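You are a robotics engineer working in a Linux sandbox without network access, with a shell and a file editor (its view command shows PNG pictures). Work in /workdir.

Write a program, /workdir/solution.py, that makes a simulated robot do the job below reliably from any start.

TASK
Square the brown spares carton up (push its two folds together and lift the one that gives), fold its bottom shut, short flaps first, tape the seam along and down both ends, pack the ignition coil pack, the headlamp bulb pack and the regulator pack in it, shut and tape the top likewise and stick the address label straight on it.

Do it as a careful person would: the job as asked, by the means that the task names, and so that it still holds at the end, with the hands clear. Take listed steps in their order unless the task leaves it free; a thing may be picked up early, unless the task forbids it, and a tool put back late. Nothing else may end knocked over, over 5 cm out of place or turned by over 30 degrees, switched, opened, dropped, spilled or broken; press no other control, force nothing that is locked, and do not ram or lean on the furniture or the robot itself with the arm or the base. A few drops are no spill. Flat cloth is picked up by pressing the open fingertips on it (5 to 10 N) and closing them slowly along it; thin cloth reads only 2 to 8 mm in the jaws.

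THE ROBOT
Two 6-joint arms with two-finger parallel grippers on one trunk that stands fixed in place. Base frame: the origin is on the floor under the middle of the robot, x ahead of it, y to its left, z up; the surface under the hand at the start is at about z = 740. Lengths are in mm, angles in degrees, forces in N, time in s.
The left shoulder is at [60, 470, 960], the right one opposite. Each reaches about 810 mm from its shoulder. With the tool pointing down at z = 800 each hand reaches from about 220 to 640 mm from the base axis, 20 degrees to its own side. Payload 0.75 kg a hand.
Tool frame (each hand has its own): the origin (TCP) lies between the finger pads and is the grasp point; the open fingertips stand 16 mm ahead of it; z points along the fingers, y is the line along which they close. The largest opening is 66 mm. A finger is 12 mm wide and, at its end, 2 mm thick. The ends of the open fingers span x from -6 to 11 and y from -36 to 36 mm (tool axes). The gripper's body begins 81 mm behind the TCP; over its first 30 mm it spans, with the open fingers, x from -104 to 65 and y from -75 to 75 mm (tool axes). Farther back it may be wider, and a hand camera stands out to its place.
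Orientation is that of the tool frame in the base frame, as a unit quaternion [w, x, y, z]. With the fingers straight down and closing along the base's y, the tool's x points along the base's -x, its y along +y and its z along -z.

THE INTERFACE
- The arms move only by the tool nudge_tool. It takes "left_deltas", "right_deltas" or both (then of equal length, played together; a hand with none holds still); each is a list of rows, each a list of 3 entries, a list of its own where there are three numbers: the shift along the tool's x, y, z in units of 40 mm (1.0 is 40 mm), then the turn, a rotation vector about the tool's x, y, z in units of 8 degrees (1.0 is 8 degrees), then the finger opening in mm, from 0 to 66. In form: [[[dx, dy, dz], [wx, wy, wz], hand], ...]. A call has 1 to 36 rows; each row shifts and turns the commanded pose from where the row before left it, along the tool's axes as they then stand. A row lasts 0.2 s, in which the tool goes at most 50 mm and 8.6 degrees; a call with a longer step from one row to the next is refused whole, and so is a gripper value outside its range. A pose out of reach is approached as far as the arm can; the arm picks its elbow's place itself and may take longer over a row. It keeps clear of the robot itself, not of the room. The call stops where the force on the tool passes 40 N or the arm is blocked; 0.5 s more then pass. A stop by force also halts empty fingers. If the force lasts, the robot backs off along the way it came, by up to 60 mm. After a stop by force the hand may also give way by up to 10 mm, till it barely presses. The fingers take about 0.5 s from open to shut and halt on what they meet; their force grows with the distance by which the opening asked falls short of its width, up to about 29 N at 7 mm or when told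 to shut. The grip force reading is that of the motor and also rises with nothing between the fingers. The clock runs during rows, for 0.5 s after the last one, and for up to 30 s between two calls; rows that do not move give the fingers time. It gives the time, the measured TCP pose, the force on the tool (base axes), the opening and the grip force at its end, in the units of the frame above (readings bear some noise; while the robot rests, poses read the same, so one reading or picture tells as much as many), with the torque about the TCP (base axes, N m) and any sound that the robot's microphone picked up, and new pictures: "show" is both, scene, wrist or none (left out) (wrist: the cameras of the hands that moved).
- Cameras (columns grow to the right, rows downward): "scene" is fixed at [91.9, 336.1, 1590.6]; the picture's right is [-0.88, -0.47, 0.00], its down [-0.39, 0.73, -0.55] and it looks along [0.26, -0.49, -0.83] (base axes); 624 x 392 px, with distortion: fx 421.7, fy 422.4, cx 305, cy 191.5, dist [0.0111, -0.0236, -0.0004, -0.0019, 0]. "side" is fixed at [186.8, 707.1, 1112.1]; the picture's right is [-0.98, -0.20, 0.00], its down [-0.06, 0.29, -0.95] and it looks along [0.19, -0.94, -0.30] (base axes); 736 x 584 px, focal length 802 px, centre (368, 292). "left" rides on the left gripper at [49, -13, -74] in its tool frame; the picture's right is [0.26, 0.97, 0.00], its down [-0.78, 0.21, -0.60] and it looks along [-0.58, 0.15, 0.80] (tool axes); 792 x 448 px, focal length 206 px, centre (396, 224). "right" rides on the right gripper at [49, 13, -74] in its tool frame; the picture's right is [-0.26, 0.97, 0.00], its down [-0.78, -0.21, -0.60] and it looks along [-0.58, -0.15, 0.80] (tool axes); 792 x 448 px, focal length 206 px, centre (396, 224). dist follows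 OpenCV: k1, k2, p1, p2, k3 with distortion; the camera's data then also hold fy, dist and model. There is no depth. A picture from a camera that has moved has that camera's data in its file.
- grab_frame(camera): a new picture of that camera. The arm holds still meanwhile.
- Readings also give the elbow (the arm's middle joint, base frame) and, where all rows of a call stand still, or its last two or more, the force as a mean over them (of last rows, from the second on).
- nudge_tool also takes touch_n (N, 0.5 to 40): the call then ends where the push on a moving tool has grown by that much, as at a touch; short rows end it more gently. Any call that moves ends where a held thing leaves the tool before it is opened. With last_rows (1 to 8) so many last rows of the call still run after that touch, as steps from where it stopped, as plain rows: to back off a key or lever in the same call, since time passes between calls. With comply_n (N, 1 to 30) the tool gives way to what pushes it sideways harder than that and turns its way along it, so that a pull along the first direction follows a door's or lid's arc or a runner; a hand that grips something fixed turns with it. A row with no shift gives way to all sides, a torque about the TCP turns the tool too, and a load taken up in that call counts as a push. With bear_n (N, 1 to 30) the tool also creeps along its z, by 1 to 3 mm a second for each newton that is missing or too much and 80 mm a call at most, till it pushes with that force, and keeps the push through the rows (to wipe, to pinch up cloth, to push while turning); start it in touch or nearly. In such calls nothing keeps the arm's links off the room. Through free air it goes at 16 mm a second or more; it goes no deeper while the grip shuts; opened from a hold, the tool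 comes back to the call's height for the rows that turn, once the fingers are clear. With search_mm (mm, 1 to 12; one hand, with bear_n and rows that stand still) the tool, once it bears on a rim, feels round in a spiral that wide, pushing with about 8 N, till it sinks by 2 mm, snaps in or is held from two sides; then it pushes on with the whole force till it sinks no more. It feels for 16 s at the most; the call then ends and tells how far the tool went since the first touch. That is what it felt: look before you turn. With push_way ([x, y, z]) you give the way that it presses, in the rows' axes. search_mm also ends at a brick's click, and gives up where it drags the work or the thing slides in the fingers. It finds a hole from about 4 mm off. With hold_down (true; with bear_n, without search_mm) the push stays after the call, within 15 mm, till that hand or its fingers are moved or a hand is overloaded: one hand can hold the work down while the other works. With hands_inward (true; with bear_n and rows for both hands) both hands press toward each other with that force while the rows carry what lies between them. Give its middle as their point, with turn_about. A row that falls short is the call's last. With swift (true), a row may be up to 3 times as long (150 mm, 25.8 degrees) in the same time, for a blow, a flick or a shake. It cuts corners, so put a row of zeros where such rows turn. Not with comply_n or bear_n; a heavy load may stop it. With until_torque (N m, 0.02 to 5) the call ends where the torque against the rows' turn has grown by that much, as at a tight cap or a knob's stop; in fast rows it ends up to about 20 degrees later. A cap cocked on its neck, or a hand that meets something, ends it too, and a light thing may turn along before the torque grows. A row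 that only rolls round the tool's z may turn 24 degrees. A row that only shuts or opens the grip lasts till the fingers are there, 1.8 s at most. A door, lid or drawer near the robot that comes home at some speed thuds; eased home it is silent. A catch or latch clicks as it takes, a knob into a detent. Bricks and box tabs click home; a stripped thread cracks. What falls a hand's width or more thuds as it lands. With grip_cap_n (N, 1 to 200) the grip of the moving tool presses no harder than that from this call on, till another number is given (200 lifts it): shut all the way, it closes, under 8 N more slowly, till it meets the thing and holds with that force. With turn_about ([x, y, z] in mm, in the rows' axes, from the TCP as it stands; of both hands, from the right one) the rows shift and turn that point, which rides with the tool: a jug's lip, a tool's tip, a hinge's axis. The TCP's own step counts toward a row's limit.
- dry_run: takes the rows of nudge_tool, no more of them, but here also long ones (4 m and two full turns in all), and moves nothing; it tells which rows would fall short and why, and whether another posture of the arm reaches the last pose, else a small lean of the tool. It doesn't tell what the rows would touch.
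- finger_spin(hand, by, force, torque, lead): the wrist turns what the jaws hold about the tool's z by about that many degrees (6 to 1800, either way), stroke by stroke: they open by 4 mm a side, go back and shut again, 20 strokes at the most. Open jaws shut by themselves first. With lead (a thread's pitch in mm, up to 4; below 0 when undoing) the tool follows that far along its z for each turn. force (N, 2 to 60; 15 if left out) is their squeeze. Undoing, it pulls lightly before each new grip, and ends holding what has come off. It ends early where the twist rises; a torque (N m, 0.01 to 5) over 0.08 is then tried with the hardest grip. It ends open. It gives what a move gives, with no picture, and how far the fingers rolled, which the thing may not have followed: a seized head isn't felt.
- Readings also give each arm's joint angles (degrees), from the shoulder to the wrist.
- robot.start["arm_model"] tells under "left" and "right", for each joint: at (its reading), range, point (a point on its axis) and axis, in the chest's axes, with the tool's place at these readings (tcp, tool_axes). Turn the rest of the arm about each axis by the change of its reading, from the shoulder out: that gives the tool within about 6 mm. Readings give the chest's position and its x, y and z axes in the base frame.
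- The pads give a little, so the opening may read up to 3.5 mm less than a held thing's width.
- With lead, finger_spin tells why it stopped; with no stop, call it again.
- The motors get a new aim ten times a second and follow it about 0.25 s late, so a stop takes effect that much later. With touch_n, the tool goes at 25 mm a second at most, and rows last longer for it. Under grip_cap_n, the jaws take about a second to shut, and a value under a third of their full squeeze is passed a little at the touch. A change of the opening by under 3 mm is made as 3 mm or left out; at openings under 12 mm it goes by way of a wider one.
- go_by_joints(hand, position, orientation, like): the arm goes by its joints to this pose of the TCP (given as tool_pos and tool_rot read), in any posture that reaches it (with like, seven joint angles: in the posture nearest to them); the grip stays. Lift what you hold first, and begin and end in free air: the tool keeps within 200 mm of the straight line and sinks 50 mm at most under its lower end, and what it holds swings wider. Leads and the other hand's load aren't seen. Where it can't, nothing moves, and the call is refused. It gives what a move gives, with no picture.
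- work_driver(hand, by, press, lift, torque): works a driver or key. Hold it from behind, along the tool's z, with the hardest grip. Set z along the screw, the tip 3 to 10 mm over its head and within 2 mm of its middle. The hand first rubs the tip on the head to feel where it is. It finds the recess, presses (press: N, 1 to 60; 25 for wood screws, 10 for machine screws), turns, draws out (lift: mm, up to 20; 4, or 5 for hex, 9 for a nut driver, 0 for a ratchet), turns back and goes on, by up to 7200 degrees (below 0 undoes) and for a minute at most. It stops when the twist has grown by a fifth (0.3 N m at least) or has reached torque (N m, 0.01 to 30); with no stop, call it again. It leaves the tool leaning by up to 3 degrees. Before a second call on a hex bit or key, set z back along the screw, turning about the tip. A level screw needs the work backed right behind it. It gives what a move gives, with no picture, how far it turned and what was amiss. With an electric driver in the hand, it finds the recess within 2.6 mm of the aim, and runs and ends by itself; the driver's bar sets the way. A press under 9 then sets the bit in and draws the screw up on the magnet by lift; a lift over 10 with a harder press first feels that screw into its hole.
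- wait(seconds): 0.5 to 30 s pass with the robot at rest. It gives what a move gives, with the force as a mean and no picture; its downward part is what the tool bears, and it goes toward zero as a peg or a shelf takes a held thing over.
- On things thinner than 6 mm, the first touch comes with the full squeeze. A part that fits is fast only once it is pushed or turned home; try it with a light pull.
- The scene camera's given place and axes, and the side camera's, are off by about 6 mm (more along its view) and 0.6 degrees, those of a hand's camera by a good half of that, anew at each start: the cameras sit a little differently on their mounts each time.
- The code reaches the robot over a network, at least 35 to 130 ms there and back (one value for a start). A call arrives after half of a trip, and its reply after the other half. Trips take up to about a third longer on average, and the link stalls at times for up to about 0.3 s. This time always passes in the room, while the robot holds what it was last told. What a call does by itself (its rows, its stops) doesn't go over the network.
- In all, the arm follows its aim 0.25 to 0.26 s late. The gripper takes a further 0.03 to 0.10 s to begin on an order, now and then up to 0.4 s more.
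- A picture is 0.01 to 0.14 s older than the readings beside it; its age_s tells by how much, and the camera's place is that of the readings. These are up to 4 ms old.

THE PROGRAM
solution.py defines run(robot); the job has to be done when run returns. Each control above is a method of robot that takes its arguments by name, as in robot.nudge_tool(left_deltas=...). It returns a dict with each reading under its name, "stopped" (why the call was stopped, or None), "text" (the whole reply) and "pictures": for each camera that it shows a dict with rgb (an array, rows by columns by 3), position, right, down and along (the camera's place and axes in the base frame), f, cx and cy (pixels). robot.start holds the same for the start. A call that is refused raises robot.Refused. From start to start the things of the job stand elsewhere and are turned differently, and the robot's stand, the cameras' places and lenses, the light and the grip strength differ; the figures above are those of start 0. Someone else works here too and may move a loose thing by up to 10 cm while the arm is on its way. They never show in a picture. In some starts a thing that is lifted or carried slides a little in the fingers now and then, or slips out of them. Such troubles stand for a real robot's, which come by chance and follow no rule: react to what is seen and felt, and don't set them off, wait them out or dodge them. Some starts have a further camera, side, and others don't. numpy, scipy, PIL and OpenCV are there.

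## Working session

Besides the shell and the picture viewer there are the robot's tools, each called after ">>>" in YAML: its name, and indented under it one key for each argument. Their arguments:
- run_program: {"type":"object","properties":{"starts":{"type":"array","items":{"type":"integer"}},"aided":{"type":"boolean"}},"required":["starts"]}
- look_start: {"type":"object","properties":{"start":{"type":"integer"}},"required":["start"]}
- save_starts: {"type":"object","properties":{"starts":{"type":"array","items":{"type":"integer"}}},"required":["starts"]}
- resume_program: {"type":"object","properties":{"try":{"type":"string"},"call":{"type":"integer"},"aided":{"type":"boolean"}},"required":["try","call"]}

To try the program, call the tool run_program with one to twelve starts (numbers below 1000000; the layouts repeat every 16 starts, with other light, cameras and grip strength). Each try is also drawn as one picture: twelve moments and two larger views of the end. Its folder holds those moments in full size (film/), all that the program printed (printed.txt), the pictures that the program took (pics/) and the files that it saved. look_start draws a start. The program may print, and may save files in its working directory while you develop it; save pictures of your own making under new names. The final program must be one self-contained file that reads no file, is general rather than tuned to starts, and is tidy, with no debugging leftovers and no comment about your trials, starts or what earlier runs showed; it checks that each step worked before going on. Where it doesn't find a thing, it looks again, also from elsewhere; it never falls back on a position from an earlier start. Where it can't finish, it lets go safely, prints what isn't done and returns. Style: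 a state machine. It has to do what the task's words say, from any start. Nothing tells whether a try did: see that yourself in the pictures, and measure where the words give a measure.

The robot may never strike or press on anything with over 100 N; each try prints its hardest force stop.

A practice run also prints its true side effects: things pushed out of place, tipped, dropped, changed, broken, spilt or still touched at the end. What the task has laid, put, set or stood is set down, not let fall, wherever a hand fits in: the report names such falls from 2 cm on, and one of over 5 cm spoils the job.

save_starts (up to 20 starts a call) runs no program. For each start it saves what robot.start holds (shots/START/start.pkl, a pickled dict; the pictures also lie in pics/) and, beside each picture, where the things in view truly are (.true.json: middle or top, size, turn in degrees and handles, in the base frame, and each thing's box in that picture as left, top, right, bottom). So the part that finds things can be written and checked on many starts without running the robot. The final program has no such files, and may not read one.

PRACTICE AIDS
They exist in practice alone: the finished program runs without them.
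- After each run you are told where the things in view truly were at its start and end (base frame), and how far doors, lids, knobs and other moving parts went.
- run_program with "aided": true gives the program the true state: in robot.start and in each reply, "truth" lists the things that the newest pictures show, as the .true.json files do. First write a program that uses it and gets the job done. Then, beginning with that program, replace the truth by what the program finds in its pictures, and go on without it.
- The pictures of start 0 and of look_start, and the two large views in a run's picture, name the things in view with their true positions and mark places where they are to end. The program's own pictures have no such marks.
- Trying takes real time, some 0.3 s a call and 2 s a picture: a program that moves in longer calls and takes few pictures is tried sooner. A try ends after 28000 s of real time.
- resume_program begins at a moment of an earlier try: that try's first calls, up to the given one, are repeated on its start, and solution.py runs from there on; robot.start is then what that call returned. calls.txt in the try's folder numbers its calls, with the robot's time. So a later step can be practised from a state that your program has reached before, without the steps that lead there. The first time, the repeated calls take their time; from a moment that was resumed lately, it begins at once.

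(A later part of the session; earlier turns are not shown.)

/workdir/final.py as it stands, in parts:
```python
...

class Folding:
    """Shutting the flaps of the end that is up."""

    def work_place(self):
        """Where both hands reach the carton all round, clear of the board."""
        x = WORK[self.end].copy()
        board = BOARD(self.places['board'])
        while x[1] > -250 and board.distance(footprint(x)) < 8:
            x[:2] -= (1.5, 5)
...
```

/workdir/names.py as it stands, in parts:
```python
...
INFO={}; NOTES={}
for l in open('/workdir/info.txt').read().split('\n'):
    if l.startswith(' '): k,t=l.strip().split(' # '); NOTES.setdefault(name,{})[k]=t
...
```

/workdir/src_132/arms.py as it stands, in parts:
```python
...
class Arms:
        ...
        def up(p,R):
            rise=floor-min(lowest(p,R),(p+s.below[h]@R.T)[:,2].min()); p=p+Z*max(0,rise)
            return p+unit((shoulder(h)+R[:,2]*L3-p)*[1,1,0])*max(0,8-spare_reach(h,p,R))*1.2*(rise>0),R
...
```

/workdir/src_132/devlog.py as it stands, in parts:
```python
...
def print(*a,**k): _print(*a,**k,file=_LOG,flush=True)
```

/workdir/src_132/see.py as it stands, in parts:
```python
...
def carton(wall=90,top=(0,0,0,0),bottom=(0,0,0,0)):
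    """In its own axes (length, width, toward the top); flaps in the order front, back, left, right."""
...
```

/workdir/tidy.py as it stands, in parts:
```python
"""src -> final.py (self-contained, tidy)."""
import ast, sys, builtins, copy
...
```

```bash
cd /workdir && sed -n 181,262p src/see.py | cut -c1-250
```

```text
def patch(views,kind,size,z,area):
    """Middles of the places on the level z where a patch of that size best shows the material."""
    xs,ys=np.arange(area[0],area[1],3.),np.arange(area[2],area[3],3.); P=np.stack(np.meshgrid(xs,ys,[z]),-1)[:,:,0]
    m=sum(view.shows(kind,P) for view in views); m=cv2.GaussianBlur(m,(0,0),size/9)-cv2.GaussianBlur(m,(0,0),size/3)
    return P[np.unravel_index(m.argmax(),m.shape)]
PACK_AREA=(265,600,-300,400); GUN_AREA=(230,720,-760,420)
def by_handle(views,x):
    """The lying gun, turned about its roll to where its handle best covers red; and how much of the handle shows red then."""
    back=HANDLE+[(a,b,14) for a in range(-56,57,8) for b in(-6,0,6)]; yaws=np.arange(-180,180,1.5)
    points=V(x[0],x[1],TABLE+29)+np.array([back@turn(Z,yaw).T for yaw in yaws]); red=np.array([view.shows(RED,points).mean(1)*(view.p[2]-TABLE>.6*norm(view.p[:2]-x[:2])) for view in views])
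    best=sum(np.roll(red.sum(0),k) for k in(-1,0,1)).argmax(); share=red[:,best].max()
    return V(x[0],x[1],yaws[best] if share>.25 else x[2]),share
def spot(views,name):
    """Find a thing that lies on the table: x, y, yaw and the share of its edges that agree."""
    make=THINGS[name]
    if name=='flat':
        x=search(views,make,V(*patch(views,CARD,250,TABLE+8,(300,600,-450,50))[:2],-90),120,12,45,5); x=search(views,make,x,16,4,5,2.5)
    elif name=='gun':
        x=search(views,make,V(*patch(views,RED,70,TABLE+54,GUN_AREA)[:2],0),150,10,60,6); x=search(views,make,by_handle(views,x)[0],12,4,6,3)
    elif name=='label':
        x=search(views,make,V(*patch(views,WHITE,90,TABLE+75,(420,680,20,320))[:2],0),36,4,60,5)
    else:
        x=search(views,make,V(*patch(views,name,60,TABLE+40,PACK_AREA)[:2],0),52,4,90,7.5)
    x,_,share=fit(views,make,x,(8,8,6),(5,3,3)); return x,share
def nearest_turn(M): u,_,w=np.linalg.svd(M); return u@w
TIP_CORNERS=np.array([[8,-33.7,16],[8,33.7,16]])
class Rig:
    """What is known of the cameras' mounts and the joints' zeros: the scene camera, then for each arm six joints and its camera."""
    SPREAD=np.r_[[7]*3,[.6]*3,np.tile([1,1,1,3,1.5,2,3.5,2.5,4.5,.35,.35,.35],2)]
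    def __init__(s): s.fix=np.zeros(30); s.levels={}
    def zeros(s,hand,fix=None): return (s.fix if fix is None else fix)[6 if hand=='left' else 18:][:12]
    def mount(s,hand,fix=None):
        a=s.zeros(hand,fix); return CAMP[hand]+a[6:9],nearest_turn(CAMA[hand])@rv(a[9:])
    def camera(s,name,base,fix=None):
        if name=='scene': a=s.fix if fix is None else fix; return base[0]+a[:3],base[1]@rv(a[3:6])
        p,R=fk(name,base+s.zeros(name,fix)[:6]); c,C=s.mount(name,fix); return p+R@c,R@C
    def view(s,name,pic,joints=None):
        base=joints if name!='scene' else (V(*pic['position']),nearest_turn(np.column_stack([pic['right'],pic['down'],pic['along']])))
        v=View(pic,*s.camera(name,base),s.levels.get(name)); v.name,v.base=name,base; return v
    def fingertips(s,hand,views):
        """The two fingertips' corners in a hand's pictures: the fingers alone are dark in all of them."""
        bright=np.max([v.rgb.mean(2).astype(np.float32) for v in views],0); out=[]
        for side,guess in zip((-1,1),views[0].project(TIP_CORNERS,*s.mount(hand))):
            x,y=(guess-32).astype(int); w=cv2.resize(bright[y:y+64,x:x+64],None,fx=4,fy=4,interpolation=cv2.INTER_CUBIC)
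            part=cv2.connectedComponents((w<np.mean(np.percentile(w,(8,80)))).astype(np.uint8))[1]; root=part[150:,0 if side<0 else -1]
            if not root.any(): return None
            xy=np.argwhere(part==np.bincount(root[root>0]).argmax())[:,::-1]; k=xy@V(-side*.7,-1)
            out.append((xy[k>k.max()-1.5].mean(0)+.5)/4+[x,y])
        return np.array(out)
    def aim(s,view,shape):
        """Turn one hand picture's camera onto the things; true if enough of their edges agree."""
        o=view.outline(shape,8)
        if o is None or o['rim'].sum()<15: return False
        g=np.arange(-9,9.1,1.2); turns=np.stack(np.meshgrid(g,g,g),-1).reshape(-1,3); p,R=view.p,view.R
        Q=(shape.points(o['box'],o['local'])-p)@R
        scores=[contrast(view,o,view.project(Q@rv(some),O,np.eye(3)),5) for some in np.split(turns,8)]; view.maps.clear(); x=np.r_[O,turns[np.argmax(scores)]]
        for reach in(11,8,5,3):
            view.p,view.R=p+x[:3],R@rv(x[3:]); o=measure(view,shape,reach)
            if o is None: return False
            x,_,r=solve(lambda x:(o['clear'],offsets(view,o,shape,p+x[:3],R@rv(x[3:]))),x,V(10,10,10,4,4,4),np.zeros(6),max(.7,reach/4))
        view.p,view.R=p+x[:3],R@rv(x[3:]); return (o['clear']*(np.abs(r)<1.6)).sum()>max(25,.4*o['open'].sum())
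    def calibrate(s,views,places):
        """Fit cameras, joint zeros and the things' places to all pictures at once."""
        names=list(places); tips={}
        def shape(x): return sum((THINGS[n](x[30+3*i:]) for i,n in enumerate(names[1:],1)),THINGS[names[0]](x[30:]))
        x=np.r_[s.fix,np.ravel([places[n] for n in names])]; mean=np.r_[np.zeros(30),x[30:]]; spread=np.r_[s.SPREAD,np.tile([25,25,5],len(names))]
        for hand in SIDE:
            own=[v for v in views if v.name==hand]
            if own and (t:=s.fingertips(hand,own)) is not None: tips[hand]=(own[0],t)
        used=[v for v in views if v.name=='scene' or s.aim(v,shape(x))]
        for turn,reach in enumerate((3,6,4,3,3)):
            found=[(v,o) for v in used if (o:=measure(v,shape(x),reach))]
            w=np.concatenate([o['clear']*(.5 if v.name=='scene' else .2) for v,o in found]+[np.ones(4)]*len(tips))
            def misfit(x):
                m=shape(x)
                return w,np.concatenate([offsets(v,o,m,*s.camera(v.name,v.base,x)) for v,o in found]+[(v.project(TIP_CORNERS,*s.mount(h,x))-t).ravel() for h,(v,t) in tips.items()])
            for soft in((8,2) if turn==0 else(max(.8,reach/4),)): x,H,r=solve(misfit,x,spread,mean,soft)
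            s.fix=x[:30]; used=views if len(used)>.75*len(views) else used
            for v in views: v.p,v.R=s.camera(v.name,v.base)
        shares=dict.fromkeys(views,0)
        for v,o in found: shares[v]=(o['clear']*(np.abs(r[:len(o['uv'])])<1.6)).sum()/max(o['open'].sum(),30); r=r[len(o['uv']):]
        return {n:x[30+3*i:33+3*i] for i,n in enumerate(names)},shares
```

```bash
cd /workdir && python3 - <<'EOF'
t=open('info.txt').read()
def r(a,b):
    global t
    assert a in t,a; t=t.replace(a,b)
r("Looking.survey: |w=pose v=view c=camera n=name k=kind f=result a=agreed","chart: |n=name c=camera v=view a=agreed\nLooking.survey: |w=pose v=view c=camera k=kind")
r("PACK_AREA: Where packs are looked for: the ranges of x and y.","PACK_AREA: Where packs and the gun are looked for: the ranges of x and y.\nby_handle: |a=along b=across k=step")
r("Erecting.find_flat: Look for the flat carton.\n","")
r("folds: The flat","sprung_rise: How much higher the right fold stands when the carton has sprung open to that angle.\nfolds: The flat")
r("Erecting.inspect: |f=result","Erecting.inspect: |f=result")
r("HEIGHT: Height of the standing carton's middle, by the end that is up.","HEIGHT: Height of the standing carton's middle, by the end that is up.\nUPRIGHT: Angles at which a flap rests: still upright below the first; folded, folded fully, and pinched to level above the others.")
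r("Folding.short_flaps: |a=angle","Folding.misplaced: Whether the carton stands too far from the place of work, or turned by more than that.\nFolding.next_fold: The state that the short flaps' angles call for.\nFolding.find_short_flaps: |a=first b=second\nFolding.short_flaps: |a=angle w=where")
r("Folding.long_flaps: |a=angle","Folding.long_flaps: |a=angle b=other w=where")
r("Taping.find_gun_in_hand:","Taping.find_gun_in_hand:")
r("Turning.swing: |k=share","Turning.swing: |k=share")
r("GRIP_HIGH:","on_side: |d=inward\nGRIP_HIGH:")
r("Packing.stow: |z=height","Packing.stow: |z=height\nPacking.sort_out: |f=result y=start")
open('info.txt','w').write(t)
EOF
python3 tidy.py -v
```

```text
unused globals []
2686 lines, longest 118
```

```bash
cd /workdir && grep -n "print(" final.py; python3 - <<'EOF'
t=open('final.py').read()
i=t.index('class Folding'); j=t.index('# Taping') if '# Taping' in t else i+12000
print(t[i:i+11500])
EOF
```

```text
1497:def footprint(x):
1595:        while x[1] > -250 and board.distance(footprint(x)) < 8:
1597:        while self.aside and x[1] > -255 and gun.distance(footprint(x)) > 20:
2114:                       board.distance(footprint(x)) - 5)
2660:        print('Not done: ' + ', '.join(self.todo) if self.todo else 'The job is done.')
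2667:            print(f'{self.state}: {trouble}')
class Folding:
    """Shutting the flaps of the end that is up."""

    def work_place(self):
        """Where both hands reach the carton all round, clear of the board; or aside, to make room round a pack."""
        x = WORK[self.end].copy()
        board = BOARD(self.places['board'])
        gun = THINGS['gun'](self.places['gun'])
        while x[1] > -250 and board.distance(footprint(x)) < 8:
            x[:2] -= (1.5, 5)
        while self.aside and x[1] > -255 and gun.distance(footprint(x)) > 20:
            x[1] -= 5
        return x

    def place_box(self):
        """Slide and turn the tube, still pinched, to the place of work."""
        arms = self.arms
        x = self.places['box']
        goal = np.r_[self.work_place(), x[3:]]
        p, R = arms.goal['right']
        p = p + R[:, 2] * 16
        middle = vec(x[0], x[1], p[2])
        path = []
        for share in np.linspace(0, 1, 14)[1:]:
            turned = about_z(np.radians(goal[2] - x[2]) * share)
            path.append(tip(middle + vec(*(goal - x)[:2], 0) * share + turned @ (p - middle), turned @ R))
        arms.path('right', path, free=())
        arms.grip('right', 30, 200)
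        arms.path('right', [(arms.goal['right'][0] + Z * 110,)], 20)
        x[:3] = goal[:3]
        return self.then

    def find_box(self, flaps=1.0, variants=({},)):
        """Look for the standing carton; each variant is a guess at some of its angles."""
        x = self.places['box']
        top = HEIGHT[self.end] + 50
        guesses = [vec(*[variant.get(i, value) for i, value in enumerate(x)]) for variant in variants]
        self.places['box'] = x = self.locate('carton', standing(self.end), guesses, (8, 8, 5, 4, *([flaps] * 4)),
                                             ('scene', *SIDE), vec(x[0], x[1], top), top + 100)
        return Rim(x, self.end)

    def spread(self):
        """Pinch a long wall through its flap and lean outward, so that this flap is out of the short flaps' way."""
        arms = self.arms
        hand = 'right'
        for side in (1, -1) if self.failed == 'short_flaps' else (1,):
            rim = self.hover_over_wall(side)
            self.pinch_wall(rim, side, 10)
            arms.path(hand, [rim.on_wall(side, 0, 0, 3), rim.on_wall(side, 0, 7, 3), rim.on_wall(side, 0, 7, 3)],
                      turn=2, free=())
            arms.path(hand, [rim.on_wall(side, 0, 3)], turn=2, free=())
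            arms.grip(hand, 30, 200)
            arms.path(hand, [rim.on_wall(side, 110, 3)], 20)
        return 'short_flaps'

    def hover_over_wall(self, side):
        """Bring the right hand over a long wall of the carton, as it is seen from there."""
        arms = self.arms
        rim = Rim(self.places['box'], self.end)
        for _ in range(3):
            arms.play({'right': arms.over('right', *rim.on_wall(side, 120)[:2], rim.c[2] + 95, 50),
                       'left': arms.over('left', *vantage('left', rim.c, 430), rim.c[2] + 95, 66)})
            old, rim = rim, self.find_box(3)
            if norm(rim.c - old.c) < 25:
                return rim
        raise Trouble('the carton does not keep still')

    def pinch_wall(self, rim, side, force):
        """Go down astride that wall and pinch it."""
        arms = self.arms
        arms.path('right', [rim.on_wall(side, 95)])
        arms.path('right', [rim.on_wall(side, 0)], 15)
        arms.grip('right', 0, force)
        if not 1 < arms.opening('right') < 8:
            raise Trouble('the wall is not in the fingers')

    def shift_box(self):
        """Take hold of the standing carton, so as to bring it to the place of work."""
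        side = -1 if self.places['box'][4] < UPRIGHT else 1
        self.pinch_wall(self.hover_over_wall(side), side, 20)
        return 'place_box'

    def misplaced(self, most_turn):
        """Whether the carton stands too far from the place of work, or turned by more than that."""
        off = self.places['box'][:3] - self.work_place()
        return norm(off[:2]) > 32 or abs(off[2]) > most_turn

    def next_fold(self):
        """The state that the short flaps' angles call for."""
        angles = self.places['box'][6:]
        return ('crease_short' if ((angles > FOLDED) & (angles < CREASED)).any() else 'short_flaps'
                if angles.min() < CREASED else 'long_flaps')

    def find_short_flaps(self, walls, angles):
        """Look for the carton, trying these angles for its walls and for each short flap that is not yet
        creased."""
        left, right = [(first,) if first > CREASED else angles for first in self.places['box'][6:]]
        return self.find_box(
            2 + len(angles),
            [{3: wall, 6: first, 7: second} for wall in walls for first in left for second in right])

    def short_flaps(self):
        """Fold both short flaps at once, so that the two pushes cancel; a hand whose flap is done backs its wall
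        instead."""
        arms = self.arms
        rim = Rim(self.places['box'], self.end)
        old = rim.c
        self.then = 'short_flaps'
        again = self.failures['short_flaps']
        if self.misplaced(7):
            return 'shift_box'
        arms.play({hand: arms.over(hand, *rim.on_short(hand, -45, 108)[:2], rim.c[2] + 92, 66) for hand in SIDE})
        rim = self.find_short_flaps((74, 82, 90) if rim.askew else (90,), (5, 25, 44) if again else (0,))
        if norm(rim.c - old) > 25 or self.misplaced(7) or self.next_fold() != 'short_flaps':
            return self.next_fold()
        folded = dict(zip(SIDE, self.places['box'][6:] > CREASED))
        ways = {hand: rim.back_short(hand) if folded[hand] else rim.fold_short(hand) for hand in SIDE}
        up = {hand: -8 if folded[hand] else 50 for hand in SIDE}
        arms.both(*[[rim.on_short(hand, -42, up[hand])] for hand in SIDE])
        arms.both(*[[rim.on_short(hand, -26, up[hand])] for hand in SIDE])
        arms.both(*[[rim.on_short(hand, -13, up[hand])] + ways[hand][:4] for hand in SIDE], 5, free=())
        for stage in (slice(4, 6), slice(6, 9), slice(9, None)):
            lag = (arms.error('right') - arms.error('left')) @ rim.along
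            if lag > 36:
                raise Trouble('the short flaps do not give')
            if lag < 3 and not again:
                raise Trouble('the short flaps were missed')
            arms.both(*[ways[hand][stage] for hand in SIDE], free=())

        def back(hand):
            return [(-8, -8), (-30, 0), (-45, 50)] if folded[hand] else [
                flap_point(angle, 50, 5)[:2] for angle in (70, 45)] + [(-10, 75)]

        arms.both(
            *[[rim.on_short(hand, *where) for where in back(hand) + [(-45, 108)]] for hand in SIDE], 15, free=())
        slid = (self.find_short_flaps((87,), (44, 8)).c - rim.c) @ rim.along
        self.places['box'][6:] = [96 if folded[hand] else 8 if slid * SIDE[hand] > 25 else 44 for hand in SIDE]
        if self.places['box'][6:].min() < FOLDED:
            raise Trouble('the carton slid away from a short flap')
        return 'crease_short'

    def crease_short(self):
        """Pinch a short flap against its wall, so that it springs back only to level."""
        arms = self.arms
        hand = 'right'
        end = 1 if FOLDED < self.places['box'][7] < CREASED else -1
        rim = Rim(self.places['box'], self.end)
        old = rim.c

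        def at(*where):
            return rim.astride(end, *where)

        clear = 11 + 3 * (self.failures['crease_short'] % 3)
        arms.play({hand: arms.over(hand, *at(90, 46, clear)[:2], rim.c[2] + 85, 46),
                   'left': arms.over('left', *vantage('left', rim.c, 430), rim.c[2] + 100)})
        rim = self.find_box(3, [{3: 82}, {3: 90}])
        if norm(rim.c - old) > 25:
            return 'crease_short'
        arms.approach(right=[at(70, 46, clear), at(48, 46, clear)])
        for way in ([at(-6, 46, clear, 3), at(-18, 46, clear, 3)], [at(-22, 46, 2, 3), at(-34, 46, 1, 3)]):
            arms.path(hand, way, 6, free=())
            if arms.error(hand)[2] > 11:
                raise Trouble('the fingers do not get down beside the end wall')
        with suppress(Dropped):
            arms.path(hand, [at(-34, gap, 1, 1) for gap in range(41, 10, -5)], free=())
        arms.grip(hand, 0, 20)
        layers = arms.opening(hand) / 3.5
        with suppress(Dropped):
            arms.path(hand, [at(-34, gap, 1, 1) for gap in range(16, 47, 5)], free=())
        arms.path(hand, [at(-6, 46, 3), at(95, 46, 9)], 12, free=())
        self.places['box'][7 if end > 0 else 6] = 96 if 1.5 < layers < 3 else 8 if 0.5 < layers <= 1.5 else 44
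        if not 1.5 < layers < 3:
            raise Trouble('the short flap was not pinched')
        return self.next_fold()

    def long_flaps(self):
        """Fold both long flaps at once, or one while the other hand backs its wall; they spring back to a tent."""
        arms = self.arms
        rim = Rim(self.places['box'], self.end)
        self.then = 'long_flaps'
        if self.misplaced(12) and self.places['box'][4:6].min() < UPRIGHT:
            return 'shift_box'
        arms.play({hand: arms.over(hand, *rim.on_long(hand, -35, 115)[:2], rim.c[2] + 92, 66) for hand in SIDE})
        old = rim.c
        rim = self.find_box(3)
        angles = self.places['box'][4:6]
        backs = dict(zip(('right', 'left'), (angles > FOLDED) & (angles.min() < FOLDED)))
        if self.misplaced(5.5) and angles.min() < UPRIGHT:
            return 'shift_box'
        if norm(rim.c - old) > 25:
            return 'long_flaps'
        for above in (28, 0):
            arms.both(*[[rim.on_long(hand, -25, above + (-8 if backs[hand] else 62))] for hand in SIDE])
        push = {'left': 7, 'right': 6}
        way = {hand: rim.back_long if backs[hand] else rim.fold_long for hand in SIDE}
        for angles in ((0, 6, 12, 18), (24, 30), (36, 42), (49, 56, 63), (70, 77, 84, 92)):
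            arms.both(*[[way[hand](hand, angle, push[hand]) for angle in angles] for hand in SIDE], free=())
            for hand in SIDE:
                push[hand] = np.clip(push[hand] + arms.error(hand) @ rim.across * SIDE[hand] / 4, 5, 12)

        def back(hand):
            return [(-8, -8), (-30, 0), (-35, 60)] if backs[hand] else [
                flap_point(angle, 57, 8)[:2] for angle in (70, 45)] + [(5, 80)]

        arms.both(
            *[[rim.on_long(hand, *where) for where in back(hand) + [(-35, 115)]] for hand in SIDE], 15, free=())
        self.find_box(8, [{4: angle, 5: other} for angle in (48, 8) for other in (48, 8)])
        if self.places['box'][4:6].min() < TENTED:
            raise Trouble('a long flap is not folded')
        self.tick(f'folding the {self.end}')
        return 'take_gun'


# The place of work: x, y and yaw, by the end that is up.
WORK = {'bottom': vec(366, -182, -45.5), 'top': vec(380, -180, -46)}


# ---- Taping ------------------------------------------------------------------------------------------------------

# Where the fingertips hold the gun, in its own axes, and its weight.
GUN_GRIP = vec(-80, -26.4, -3)
GUN_WEIGHT = 5.5


def gun_grasp(x):
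    """The pose in which the right hand takes the lying gun by the front of its handle."""
    p = vec(x[0], x[1], TABLE + 29) + about_z(np.radians(x[2])) @ GUN_GRIP
    poses = [tip(p, tilted(heading(x[2] + skew), 15, 0)) for skew in (0, 4, -4, 8, -8, 12, -12)]
    return max(poses, key=lambda pose: min(4, slack('right', [pose] + gun_lift(*pose, x[2]))))


def gun_lift(p, R, yaw, slid=0):
    ""
```

```bash
cd /workdir
cp final.py solution.py && python3 -m py_compile solution.py
```

```text
(no output)
```

>>> run_program:
  starts: [68,69,70,71,72,73,74,75,76,77,78,79]

```text
start 68: the program ran to its end; ended at 951 s after 465 calls; force stops 0; side effects: none; picture: runs/133_start68/film.png
truly, at the start (base frame, mm): brown spares carton middle [420.0, -65.0, 742.0], turned -81.0 degrees; ignition coil pack middle [370.0, 322.0, 770.0], turned -104.0 degrees; brown spares carton inside top [376.0, -72.0, 818.0], turned -81.0 degrees; headlamp bulb pack middle [300.0, 229.0, 771.0], turned -104.0 degrees; regulator pack middle [387.0, 207.0, 767.0], turned -104.0 degrees; address label middle [534.0, 213.0, 815.0], turned -111.0 degrees; brown spares carton left bottom flap middle [331.0, -44.0, 748.0], turned to 0.0 degrees (shut 90.0, open 0.0); brown spares carton front bottom flap middle [333.0, -79.0, 742.0], turned to 0.0 degrees (shut 90.0, open 0.0); small goods board middle [353.0, 256.0, 744.0], turned -104.0 degrees; label feeder middle [558.0, 204.0, 777.0], turned -111.0 degrees; brown spares carton left wall middle [415.0, -31.0, 748.0], turned to 2.0 degrees (shut 90.0, open 0.0); brown spares carton back bottom flap middle [355.0, -227.0, 751.0], turned to 0.0 degrees (shut 90.0, open 0.0); brown spares carton back wall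 middle [443.0, -214.0, 751.0], turned to 178.0 degrees (shut 90.0, open 0.0); brown spares carton left top flap middle [499.0, -18.0, 748.0], turned to 0.0 degrees (shut 90.0, open 0.0); brown spares carton front top flap middle [508.0, -52.0, 742.0], turned to 0.0 degrees (shut 90.0, open 0.0); brown spares carton back top flap middle [531.0, -200.0, 751.0], turned to 0.0 degrees (shut 90.0, open 0.0)
truly, at the end (base frame, mm): brown spares carton middle [317.0, -238.0, 792.0], turned 132.0 degrees; ignition coil pack middle [356.0, -161.0, 767.0], turned -47.0 degrees; brown spares carton inside top [375.0, -186.0, 748.0], turned 132.0 degrees; headlamp bulb pack middle [400.0, -187.0, 768.0], turned -137.0 degrees; regulator pack middle [382.0, -170.0, 808.0], turned -135.0 degrees; address label middle [402.0, -165.0, 845.0], turned -138.0 degrees; red tape gun middle [425.0, -451.0, 769.0], turned 14.0 degrees; brown spares carton front top flap middle [346.0, -212.0, 843.0], turned to 90.4 degrees (shut 90.0, open 0.0); brown spares carton left top flap middle [421.0, -240.0, 835.0], turned to 96.4 degrees (shut 90.0, open 0.0); brown spares carton left wall middle [447.0, -267.0, 792.0], turned to 87.4 degrees (shut 90.0, open 0.0); brown spares carton back top flap middle [399.0, -156.0, 843.0], turned to 90.4 degrees (shut 90.0, open 0.0); brown spares carton right top flap middle [324.0, -128.0, 835.0], turned to 95.7 degrees (shut 90.0, open 0.0); brown spares carton front bottom flap middle [346.0, -212.0, 742.0], turned to 90.0 degrees (shut 90.0, open 0.0); brown spares carton left bottom flap middle [420.0, -240.0, 745.0], turned to 89.7 degrees (shut 90.0, open 0.0)
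truly, parts that move: brown spares carton left bottom flap turns from 90 (shut) to 0 (open) degrees: 0 at the start, 0 to 172 on the way, 89.7 at the end; brown spares carton front bottom flap turns from 90 (shut) to 0 (open) degrees: 0 at the start, -0.7 to 90.5 on the way, 90 at the end; brown spares carton left wall turns from 90 (shut) to 0 (open) degrees: 2 at the start, 2 to 135 on the way, 87.4 at the end; brown spares carton back bottom flap turns from 90 (shut) to 0 (open) degrees: 0 at the start, -7 to 90.4 on the way, 90 at the end; brown spares carton back wall turns from 90 (shut) to 0 (open) degrees: 178 at the start, 45 to 178 on the way, 92.6 at the end; brown spares carton left top flap turns from 90 (shut) to 0 (open) degrees: 0 at the start, 0 to 172 on the way, 96.4 at the end; brown spares carton front top flap turns from 90 (shut) to 0 (open) degrees: 0 at the start, -0.8 to 90.6 on the way, 90.4 at the end; brown spares carton back top flap turns from 90 (shut) to 0 (open) degrees: 0 at the start, -3.5 to 90.5 on the way, 90.4 at the end
The job is done.

start 69: the program ran to its end; ended at 928 s after 484 calls; force stops 0; side effects: none; picture: runs/133_start69/film.png
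truly, at the start (base frame, mm): brown spares carton middle [457.0, -121.0, 742.0], turned -85.0 degrees; ignition coil pack middle [398.0, 261.0, 770.0], turned -96.0 degrees; brown spares carton inside top [413.0, -125.0, 818.0], turned -85.0 degrees; headlamp bulb pack middle [342.0, 158.0, 771.0], turned -96.0 degrees; regulator pack middle [431.0, 149.0, 767.0], turned -96.0 degrees; address label middle [582.0, 211.0, 815.0], turned -98.0 degrees; small goods board middle [391.0, 193.0, 744.0], turned -96.0 degrees; label feeder middle [608.0, 207.0, 777.0], turned -98.0 degrees; brown spares carton left bottom flap middle [369.0, -94.0, 748.0], turned to 0.0 degrees (shut 90.0, open 0.0); brown spares carton front bottom flap middle [369.0, -129.0, 742.0], turned to 0.0 degrees (shut 90.0, open 0.0); brown spares carton left wall middle [454.0, -86.0, 748.0], turned to 2.0 degrees (shut 90.0, open 0.0); brown spares carton left top flap middle [539.0, -79.0, 748.0], turned to 0.0 degrees (shut 90.0, open 0.0); brown spares carton back bottom flap middle [382.0, -279.0, 751.0], turned to 0.0 degrees (shut 90.0, open 0.0); brown spares carton front top flap middle [546.0, -113.0, 742.0], turned to 0.0 degrees (shut 90.0, open 0.0); brown spares carton back wall middle [471.0, -271.0, 751.0], turned to 178.0 degrees (shut 90.0, open 0.0)
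truly, at the end (base frame, mm): brown spares carton middle [323.0, -235.0, 792.0], turned 133.0 degrees; ignition coil pack middle [365.0, -152.0, 767.0], turned -45.0 degrees; brown spares carton inside top [379.0, -183.0, 748.0], turned 133.0 degrees; headlamp bulb pack middle [410.0, -179.0, 768.0], turned -136.0 degrees; regulator pack middle [391.0, -161.0, 808.0], turned -134.0 degrees; address label middle [406.0, -160.0, 845.0], turned -137.0 degrees; brown spares carton front top flap middle [351.0, -209.0, 843.0], turned to 90.5 degrees (shut 90.0, open 0.0); brown spares carton left top flap middle [427.0, -235.0, 831.0], turned to 102.7 degrees (shut 90.0, open 0.0); red tape gun middle [465.0, -465.0, 769.0], turned 19.0 degrees; brown spares carton left wall middle [454.0, -261.0, 792.0], turned to 87.4 degrees (shut 90.0, open 0.0); brown spares carton back top flap middle [402.0, -151.0, 843.0], turned to 90.4 degrees (shut 90.0, open 0.0); brown spares carton right top flap middle [327.0, -126.0, 836.0], turned to 95.4 degrees (shut 90.0, open 0.0); brown spares carton front bottom flap middle [351.0, -209.0, 742.0], turned to 90.0 degrees (shut 90.0, open 0.0); brown spares carton left bottom flap middle [426.0, -235.0, 745.0], turned to 89.7 degrees (shut 90.0, open 0.0); small goods board middle [391.0, 193.0, 744.0], turned -96.0 degrees
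truly, parts that move: brown spares carton left bottom flap turns from 90 (shut) to 0 (open) degrees: 0 at the start, 0 to 172 on the way, 89.7 at the end; brown spares carton front bottom flap turns from 90 (shut) to 0 (open) degrees: 0 at the start, 0 to 90.4 on the way, 90 at the end; brown spares carton left wall turns from 90 (shut) to 0 (open) degrees: 2 at the start, 2 to 135 on the way, 87.4 at the end; brown spares carton left top flap turns from 90 (shut) to 0 (open) degrees: 0 at the start, 0 to 172 on the way, 102.7 at the end; brown spares carton back bottom flap turns from 90 (shut) to 0 (open) degrees: 0 at the start, -8.6 to 90.4 on the way, 90 at the end; brown spares carton front top flap turns from 90 (shut) to 0 (open) degrees: 0 at the start, -1.1 to 90.7 on the way, 90.5 at the end; brown spares carton back wall turns from 90 (shut) to 0 (open) degrees: 178 at the start, 45 to 178 on the way, 92.6 at the end; brown spares carton back top flap turns from 90 (shut) to 0 (open) degrees: 0 at the start, -2.2 to 90.5 on the way, 90.4 at the end
crease_short: what was held has left the fingers
The job is done.

start 70: the program ran to its end; ended at 889 s after 449 calls; force stops 0; side effects: none; picture: runs/133_start70/film.png
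truly, at the start (base frame, mm): brown spares carton middle [407.0, -105.0, 742.0], turned -111.0 degrees; ignition coil pack middle [332.0, 248.0, 770.0], turned -90.0 degrees; brown spares carton inside top [365.0, -89.0, 818.0], turned -111.0 degrees; headlamp bulb pack middle [287.0, 140.0, 771.0], turned -90.0 degrees; regulator pack middle [377.0, 140.0, 767.0], turned -90.0 degrees; address label middle [493.0, 209.0, 815.0], turned -74.0 degrees; small goods board middle [332.0, 180.0, 744.0], turned -90.0 degrees; label feeder middle [518.0, 216.0, 777.0], turned -74.0 degrees; brown spares carton left bottom flap middle [340.0, -42.0, 748.0], turned to 0.0 degrees (shut 90.0, open 0.0); brown spares carton front bottom flap middle [324.0, -73.0, 742.0], turned to 0.0 degrees (shut 90.0, open 0.0); brown spares carton left wall middle [420.0, -72.0, 748.0], turned to 2.0 degrees (shut 90.0, open 0.0); brown spares carton back bottom flap middle [271.0, -214.0, 751.0], turned to 0.0 degrees (shut 90.0, open 0.0); brown spares carton back wall middle [354.0, -245.0, 751.0], turned to 178.0 degrees (shut 90.0, open 0.0); brown spares carton left top flap middle [499.0, -102.0, 748.0], turned to 0.0 degrees (shut 90.0, open 0.0); brown spares carton front top flap middle [490.0, -136.0, 742.0], turned to 0.0 degrees (shut 90.0, open 0.0); brown spares carton right bottom flap middle [262.0, -248.0, 744.0], turned to -0.0 degrees (shut 90.0, open 0.0)
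truly, at the end (base frame, mm): brown spares carton middle [331.0, -237.0, 792.0], turned 133.0 degrees; ignition coil pack middle [370.0, -158.0, 767.0], turned -46.0 degrees; brown spares carton inside top [386.0, -184.0, 748.0], turned 133.0 degrees; headlamp bulb pack middle [416.0, -184.0, 768.0], turned -136.0 degrees; regulator pack middle [396.0, -164.0, 808.0], turned -134.0 degrees; address label middle [411.0, -161.0, 845.0], turned -137.0 degrees; brown spares carton front top flap middle [358.0, -210.0, 843.0], turned to 90.3 degrees (shut 90.0, open 0.0); brown spares carton left top flap middle [434.0, -236.0, 836.0], turned to 94.7 degrees (shut 90.0, open 0.0); red tape gun middle [465.0, -532.0, 769.0], turned 32.0 degrees; brown spares carton left wall middle [461.0, -263.0, 792.0], turned to 87.4 degrees (shut 90.0, open 0.0); brown spares carton back top flap middle [410.0, -153.0, 843.0], turned to 90.4 degrees (shut 90.0, open 0.0); brown spares carton right top flap middle [335.0, -127.0, 836.0], turned to 94.8 degrees (shut 90.0, open 0.0); brown spares carton front bottom flap middle [358.0, -210.0, 742.0], turned to 90.0 degrees (shut 90.0, open 0.0); brown spares carton left bottom flap middle [434.0, -236.0, 745.0], turned to 89.7 degrees (shut 90.0, open 0.0); small goods board middle [332.0, 180.0, 744.0], turned -90.0 degrees; yellow patch lead middle [556.0, 590.0, 742.0]
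truly, parts that move: brown spares carton left bottom flap turns from 90 (shut) to 0 (open) degrees: 0 at the start, 0 to 172 on the way, 89.7 at the end; brown spares carton front bottom flap turns from 90 (shut) to 0 (open) degrees: 0 at the start, -0.5 to 90.5 on the way, 90 at the end; brown spares carton left wall turns from 90 (shut) to 0 (open) degrees: 2 at the start, 2 to 135 on the way, 87.4 at the end; brown spares carton back bottom flap turns from 90 (shut) to 0 (open) degrees: 0 at the start, -8.7 to 90.4 on the way, 90 at the end; brown spares carton back wall turns from 90 (shut) to 0 (open) degrees: 178 at the start, 45 to 178 on the way, 92.6 at the end; brown spares carton left top flap turns from 90 (shut) to 0 (open) degrees: 0 at the start, 0 to 172 on the way, 94.7 at the end; brown spares carton front top flap turns from 90 (shut) to 0 (open) degrees: 0 at the start, 0 to 90.5 on the way, 90.3 at the end; brown spares carton right bottom flap turns from 90 (shut) to 0 (open) degrees: -0 at the start, -0 to 172 on the way, 89.7 at the end
The job is done.

start 71: the program ran to its end; ended at 586 s after 291 calls; force stops 0; side effects: none; picture: runs/133_start71/film.png
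truly, at the start (base frame, mm): brown spares carton middle [447.0, -124.0, 742.0], turned -87.0 degrees; ignition coil pack middle [340.0, 198.0, 770.0], turned -8.0 degrees; brown spares carton inside top [403.0, -126.0, 818.0], turned -87.0 degrees; headlamp bulb pack middle [441.0, 138.0, 771.0], turned -8.0 degrees; regulator pack middle [453.0, 228.0, 767.0], turned -8.0 degrees; address label middle [590.0, 186.0, 815.0], turned -63.0 degrees; brown spares carton left bottom flap middle [361.0, -93.0, 748.0], turned to 0.0 degrees (shut 90.0, open 0.0); brown spares carton front bottom flap middle [358.0, -128.0, 742.0], turned to 0.0 degrees (shut 90.0, open 0.0); small goods board middle [408.0, 188.0, 744.0], turned -8.0 degrees; brown spares carton left wall middle [445.0, -89.0, 748.0], turned to 2.0 degrees (shut 90.0, open 0.0); brown spares carton back bottom flap middle [365.0, -278.0, 751.0], turned to 0.0 degrees (shut 90.0, open 0.0); brown spares carton back wall middle [454.0, -273.0, 751.0], turned to 178.0 degrees (shut 90.0, open 0.0); brown spares carton left top flap middle [530.0, -85.0, 748.0], turned to 0.0 degrees (shut 90.0, open 0.0); brown spares carton front top flap middle [536.0, -119.0, 742.0], turned to 0.0 degrees (shut 90.0, open 0.0); brown spares carton back top flap middle [543.0, -269.0, 751.0], turned to 0.0 degrees (shut 90.0, open 0.0); label feeder middle [613.0, 197.0, 777.0], turned -63.0 degrees
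truly, at the end (base frame, mm): brown spares carton middle [303.0, -215.0, 866.0], turned -74.0 degrees; ignition coil pack middle [340.0, 198.0, 770.0], turned -8.0 degrees; brown spares carton inside top [377.0, -194.0, 911.0], turned -74.0 degrees; headlamp bulb pack middle [441.0, 138.0, 771.0], turned -8.0 degrees; regulator pack middle [453.0, 228.0, 767.0], turned -8.0 degrees; address label middle [590.0, 186.0, 815.0], turned -63.0 degrees; brown spares carton right bottom flap middle [405.0, -293.0, 951.0], turned to 1.4 degrees (shut 90.0, open 0.0); brown spares carton front bottom flap middle [303.0, -216.0, 955.0], turned to -1.3 degrees (shut 90.0, open 0.0); brown spares carton right wall middle [406.0, -293.0, 866.0], turned to 96.4 degrees (shut 90.0, open 0.0); brown spares carton right top flap middle [406.0, -293.0, 782.0], turned to -0.0 degrees (shut 90.0, open 0.0); red tape gun middle [471.0, -488.0, 769.0], turned 36.0 degrees; brown spares carton back bottom flap middle [453.0, -154.0, 955.0], turned to -11.4 degrees (shut 90.0, open 0.0); brown spares carton front top flap middle [304.0, -215.0, 778.0], turned to 0.6 degrees (shut 90.0, open 0.0); brown spares carton back wall middle [445.0, -157.0, 866.0], turned to 83.6 degrees (shut 90.0, open 0.0); brown spares carton left bottom flap middle [343.0, -80.0, 951.0], turned to 1.4 degrees (shut 90.0, open 0.0); brown spares carton left wall middle [343.0, -79.0, 866.0], turned to 96.4 degrees (shut 90.0, open 0.0)
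truly, parts that move: brown spares carton left bottom flap turns from 90 (shut) to 0 (open) degrees: 0 at the start, 0 to 13.6 on the way, 1.4 at the end; brown spares carton front bottom flap turns from 90 (shut) to 0 (open) degrees: 0 at the start, -7.9 to 0 on the way, -1.3 at the end; brown spares carton left wall turns from 90 (shut) to 0 (open) degrees: 2 at the start, 2 to 135 on the way, 96.4 at the end; brown spares carton back bottom flap turns from 90 (shut) to 0 (open) degrees: 0 at the start, -15.1 to 0 on the way, -11.4 at the end; brown spares carton back wall turns from 90 (shut) to 0 (open) degrees: 178 at the start, 45 to 178 on the way, 83.6 at the end; brown spares carton left top flap turns from 90 (shut) to 0 (open) degrees: 0 at the start, 0 to 0.3 on the way, 0.3 at the end; brown spares carton front top flap turns from 90 (shut) to 0 (open) degrees: 0 at the start, -1.1 to 1.3 on the way, 0.6 at the end; brown spares carton back top flap turns from 90 (shut) to 0 (open) degrees: 0 at the start, 0 to 3.5 on the way, 1.1 at the end
short_flaps: the short flaps were missed
crease_short: the carton is not to be seen
crease_short: the carton is not to be seen
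crease_short: the carton is not to be seen
crease_short: the carton is not to be seen
crease_short: the carton is not to be seen
crease_short: the carton is not to be seen
crease_short: the carton is not to be seen
crease_short: the carton is not to be seen
Not done: folding the bottom, taping the bottom, packing, folding the top, taping the top, sticking the label on straight

start 72: the program ran to its end; ended at 877 s after 458 calls; force stops 0; side effects: none; picture: runs/133_start72/film.png
truly, at the start (base frame, mm): brown spares carton middle [386.0, -200.0, 742.0], turned -93.0 degrees; ignition coil pack middle [346.0, 240.0, 770.0], turned -97.0 degrees; brown spares carton inside top [341.0, -197.0, 818.0], turned -93.0 degrees; headlamp bulb pack middle [288.0, 138.0, 771.0], turned -97.0 degrees; regulator pack middle [378.0, 127.0, 767.0], turned -97.0 degrees; address label middle [508.0, 98.0, 815.0], turned -115.0 degrees; brown spares carton left wall middle [388.0, -165.0, 748.0], turned to 2.0 degrees (shut 90.0, open 0.0); brown spares carton left bottom flap middle [303.0, -160.0, 748.0], turned to 0.0 degrees (shut 90.0, open 0.0); brown spares carton front bottom flap middle [297.0, -195.0, 742.0], turned to 0.0 degrees (shut 90.0, open 0.0); brown spares carton left top flap middle [473.0, -170.0, 748.0], turned to 0.0 degrees (shut 90.0, open 0.0); brown spares carton front top flap middle [475.0, -205.0, 742.0], turned to 0.0 degrees (shut 90.0, open 0.0); brown spares carton back wall middle [377.0, -350.0, 751.0], turned to 178.0 degrees (shut 90.0, open 0.0); brown spares carton back bottom flap middle [288.0, -344.0, 751.0], turned to 0.0 degrees (shut 90.0, open 0.0); brown spares carton back top flap middle [466.0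, -355.0, 751.0], turned to 0.0 degrees (shut 90.0, open 0.0); small goods board middle [338.0, 172.0, 744.0], turned -97.0 degrees; label feeder middle [531.0, 87.0, 777.0], turned -115.0 degrees
truly, at the end (base frame, mm): brown spares carton middle [309.0, -253.0, 792.0], turned 134.0 degrees; ignition coil pack middle [348.0, -173.0, 767.0], turned -45.0 degrees; brown spares carton inside top [365.0, -200.0, 748.0], turned 134.0 degrees; headlamp bulb pack middle [394.0, -197.0, 768.0], turned -135.0 degrees; regulator pack middle [377.0, -183.0, 807.0], turned 46.0 degrees; address label middle [385.0, -170.0, 845.0], turned -137.0 degrees; brown spares carton front top flap middle [337.0, -227.0, 843.0], turned to 90.3 degrees (shut 90.0, open 0.0); red tape gun middle [433.0, -539.0, 769.0], turned 18.0 degrees; brown spares carton left top flap middle [412.0, -253.0, 836.0], turned to 94.4 degrees (shut 90.0, open 0.0); brown spares carton left wall middle [440.0, -279.0, 792.0], turned to 87.4 degrees (shut 90.0, open 0.0); brown spares carton back top flap middle [388.0, -169.0, 843.0], turned to 90.3 degrees (shut 90.0, open 0.0); brown spares carton right top flap middle [313.0, -144.0, 838.0], turned to 91.3 degrees (shut 90.0, open 0.0); brown spares carton front bottom flap middle [337.0, -227.0, 742.0], turned to 90.0 degrees (shut 90.0, open 0.0); brown spares carton left bottom flap middle [412.0, -253.0, 745.0], turned to 89.7 degrees (shut 90.0, open 0.0); small goods board middle [338.0, 172.0, 744.0], turned -97.0 degrees; brown spares carton right wall middle [285.0, -117.0, 792.0], turned to 87.4 degrees (shut 90.0, open 0.0)
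truly, parts that move: brown spares carton left wall turns from 90 (shut) to 0 (open) degrees: 2 at the start, 2 to 135 on the way, 87.4 at the end; brown spares carton left bottom flap turns from 90 (shut) to 0 (open) degrees: 0 at the start, 0 to 172 on the way, 89.7 at the end; brown spares carton front bottom flap turns from 90 (shut) to 0 (open) degrees: 0 at the start, -0.5 to 90.4 on the way, 90 at the end; brown spares carton left top flap turns from 90 (shut) to 0 (open) degrees: 0 at the start, 0 to 172 on the way, 94.4 at the end; brown spares carton front top flap turns from 90 (shut) to 0 (open) degrees: 0 at the start, -2 to 90.5 on the way, 90.3 at the end; brown spares carton back wall turns from 90 (shut) to 0 (open) degrees: 178 at the start, 45 to 178 on the way, 92.6 at the end; brown spares carton back bottom flap turns from 90 (shut) to 0 (open) degrees: 0 at the start, -8.6 to 90.4 on the way, 90 at the end; brown spares carton back top flap turns from 90 (shut) to 0 (open) degrees: 0 at the start, -5 to 90.4 on the way, 90.3 at the end
long_flaps: a long flap is not folded
The job is done.

start 73: the program ran to its end; ended at 884 s after 451 calls; force stops 0; side effects: none; picture: runs/133_start73/film.png
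truly, at the start (base frame, mm): brown spares carton middle [488.0, -150.0, 742.0], turned -80.0 degrees; ignition coil pack middle [393.0, 215.0, 770.0], turned -98.0 degrees; brown spares carton inside top [444.0, -158.0, 818.0], turned -80.0 degrees; headlamp bulb pack middle [333.0, 115.0, 771.0], turned -98.0 degrees; regulator pack middle [422.0, 102.0, 767.0], turned -98.0 degrees; address label middle [590.0, 92.0, 815.0], turned -91.0 degrees; brown spares carton front bottom flap middle [401.0, -166.0, 742.0], turned to 0.0 degrees (shut 90.0, open 0.0); brown spares carton left bottom flap middle [398.0, -131.0, 748.0], turned to 0.0 degrees (shut 90.0, open 0.0); brown spares carton back bottom flap middle [428.0, -313.0, 751.0], turned to 0.0 degrees (shut 90.0, open 0.0); brown spares carton left wall middle [482.0, -115.0, 748.0], turned to 2.0 degrees (shut 90.0, open 0.0); small goods board middle [383.0, 148.0, 744.0], turned -98.0 degrees; brown spares carton back wall middle [515.0, -297.0, 751.0], turned to 178.0 degrees (shut 90.0, open 0.0); brown spares carton left top flap middle [565.0, -100.0, 748.0], turned to 0.0 degrees (shut 90.0, open 0.0); brown spares carton front top flap middle [575.0, -134.0, 742.0], turned to 0.0 degrees (shut 90.0, open 0.0); brown spares carton back top flap middle [602.0, -281.0, 751.0], turned to 0.0 degrees (shut 90.0, open 0.0); red tape gun middle [460.0, -533.0, 769.0], turned 7.0 degrees
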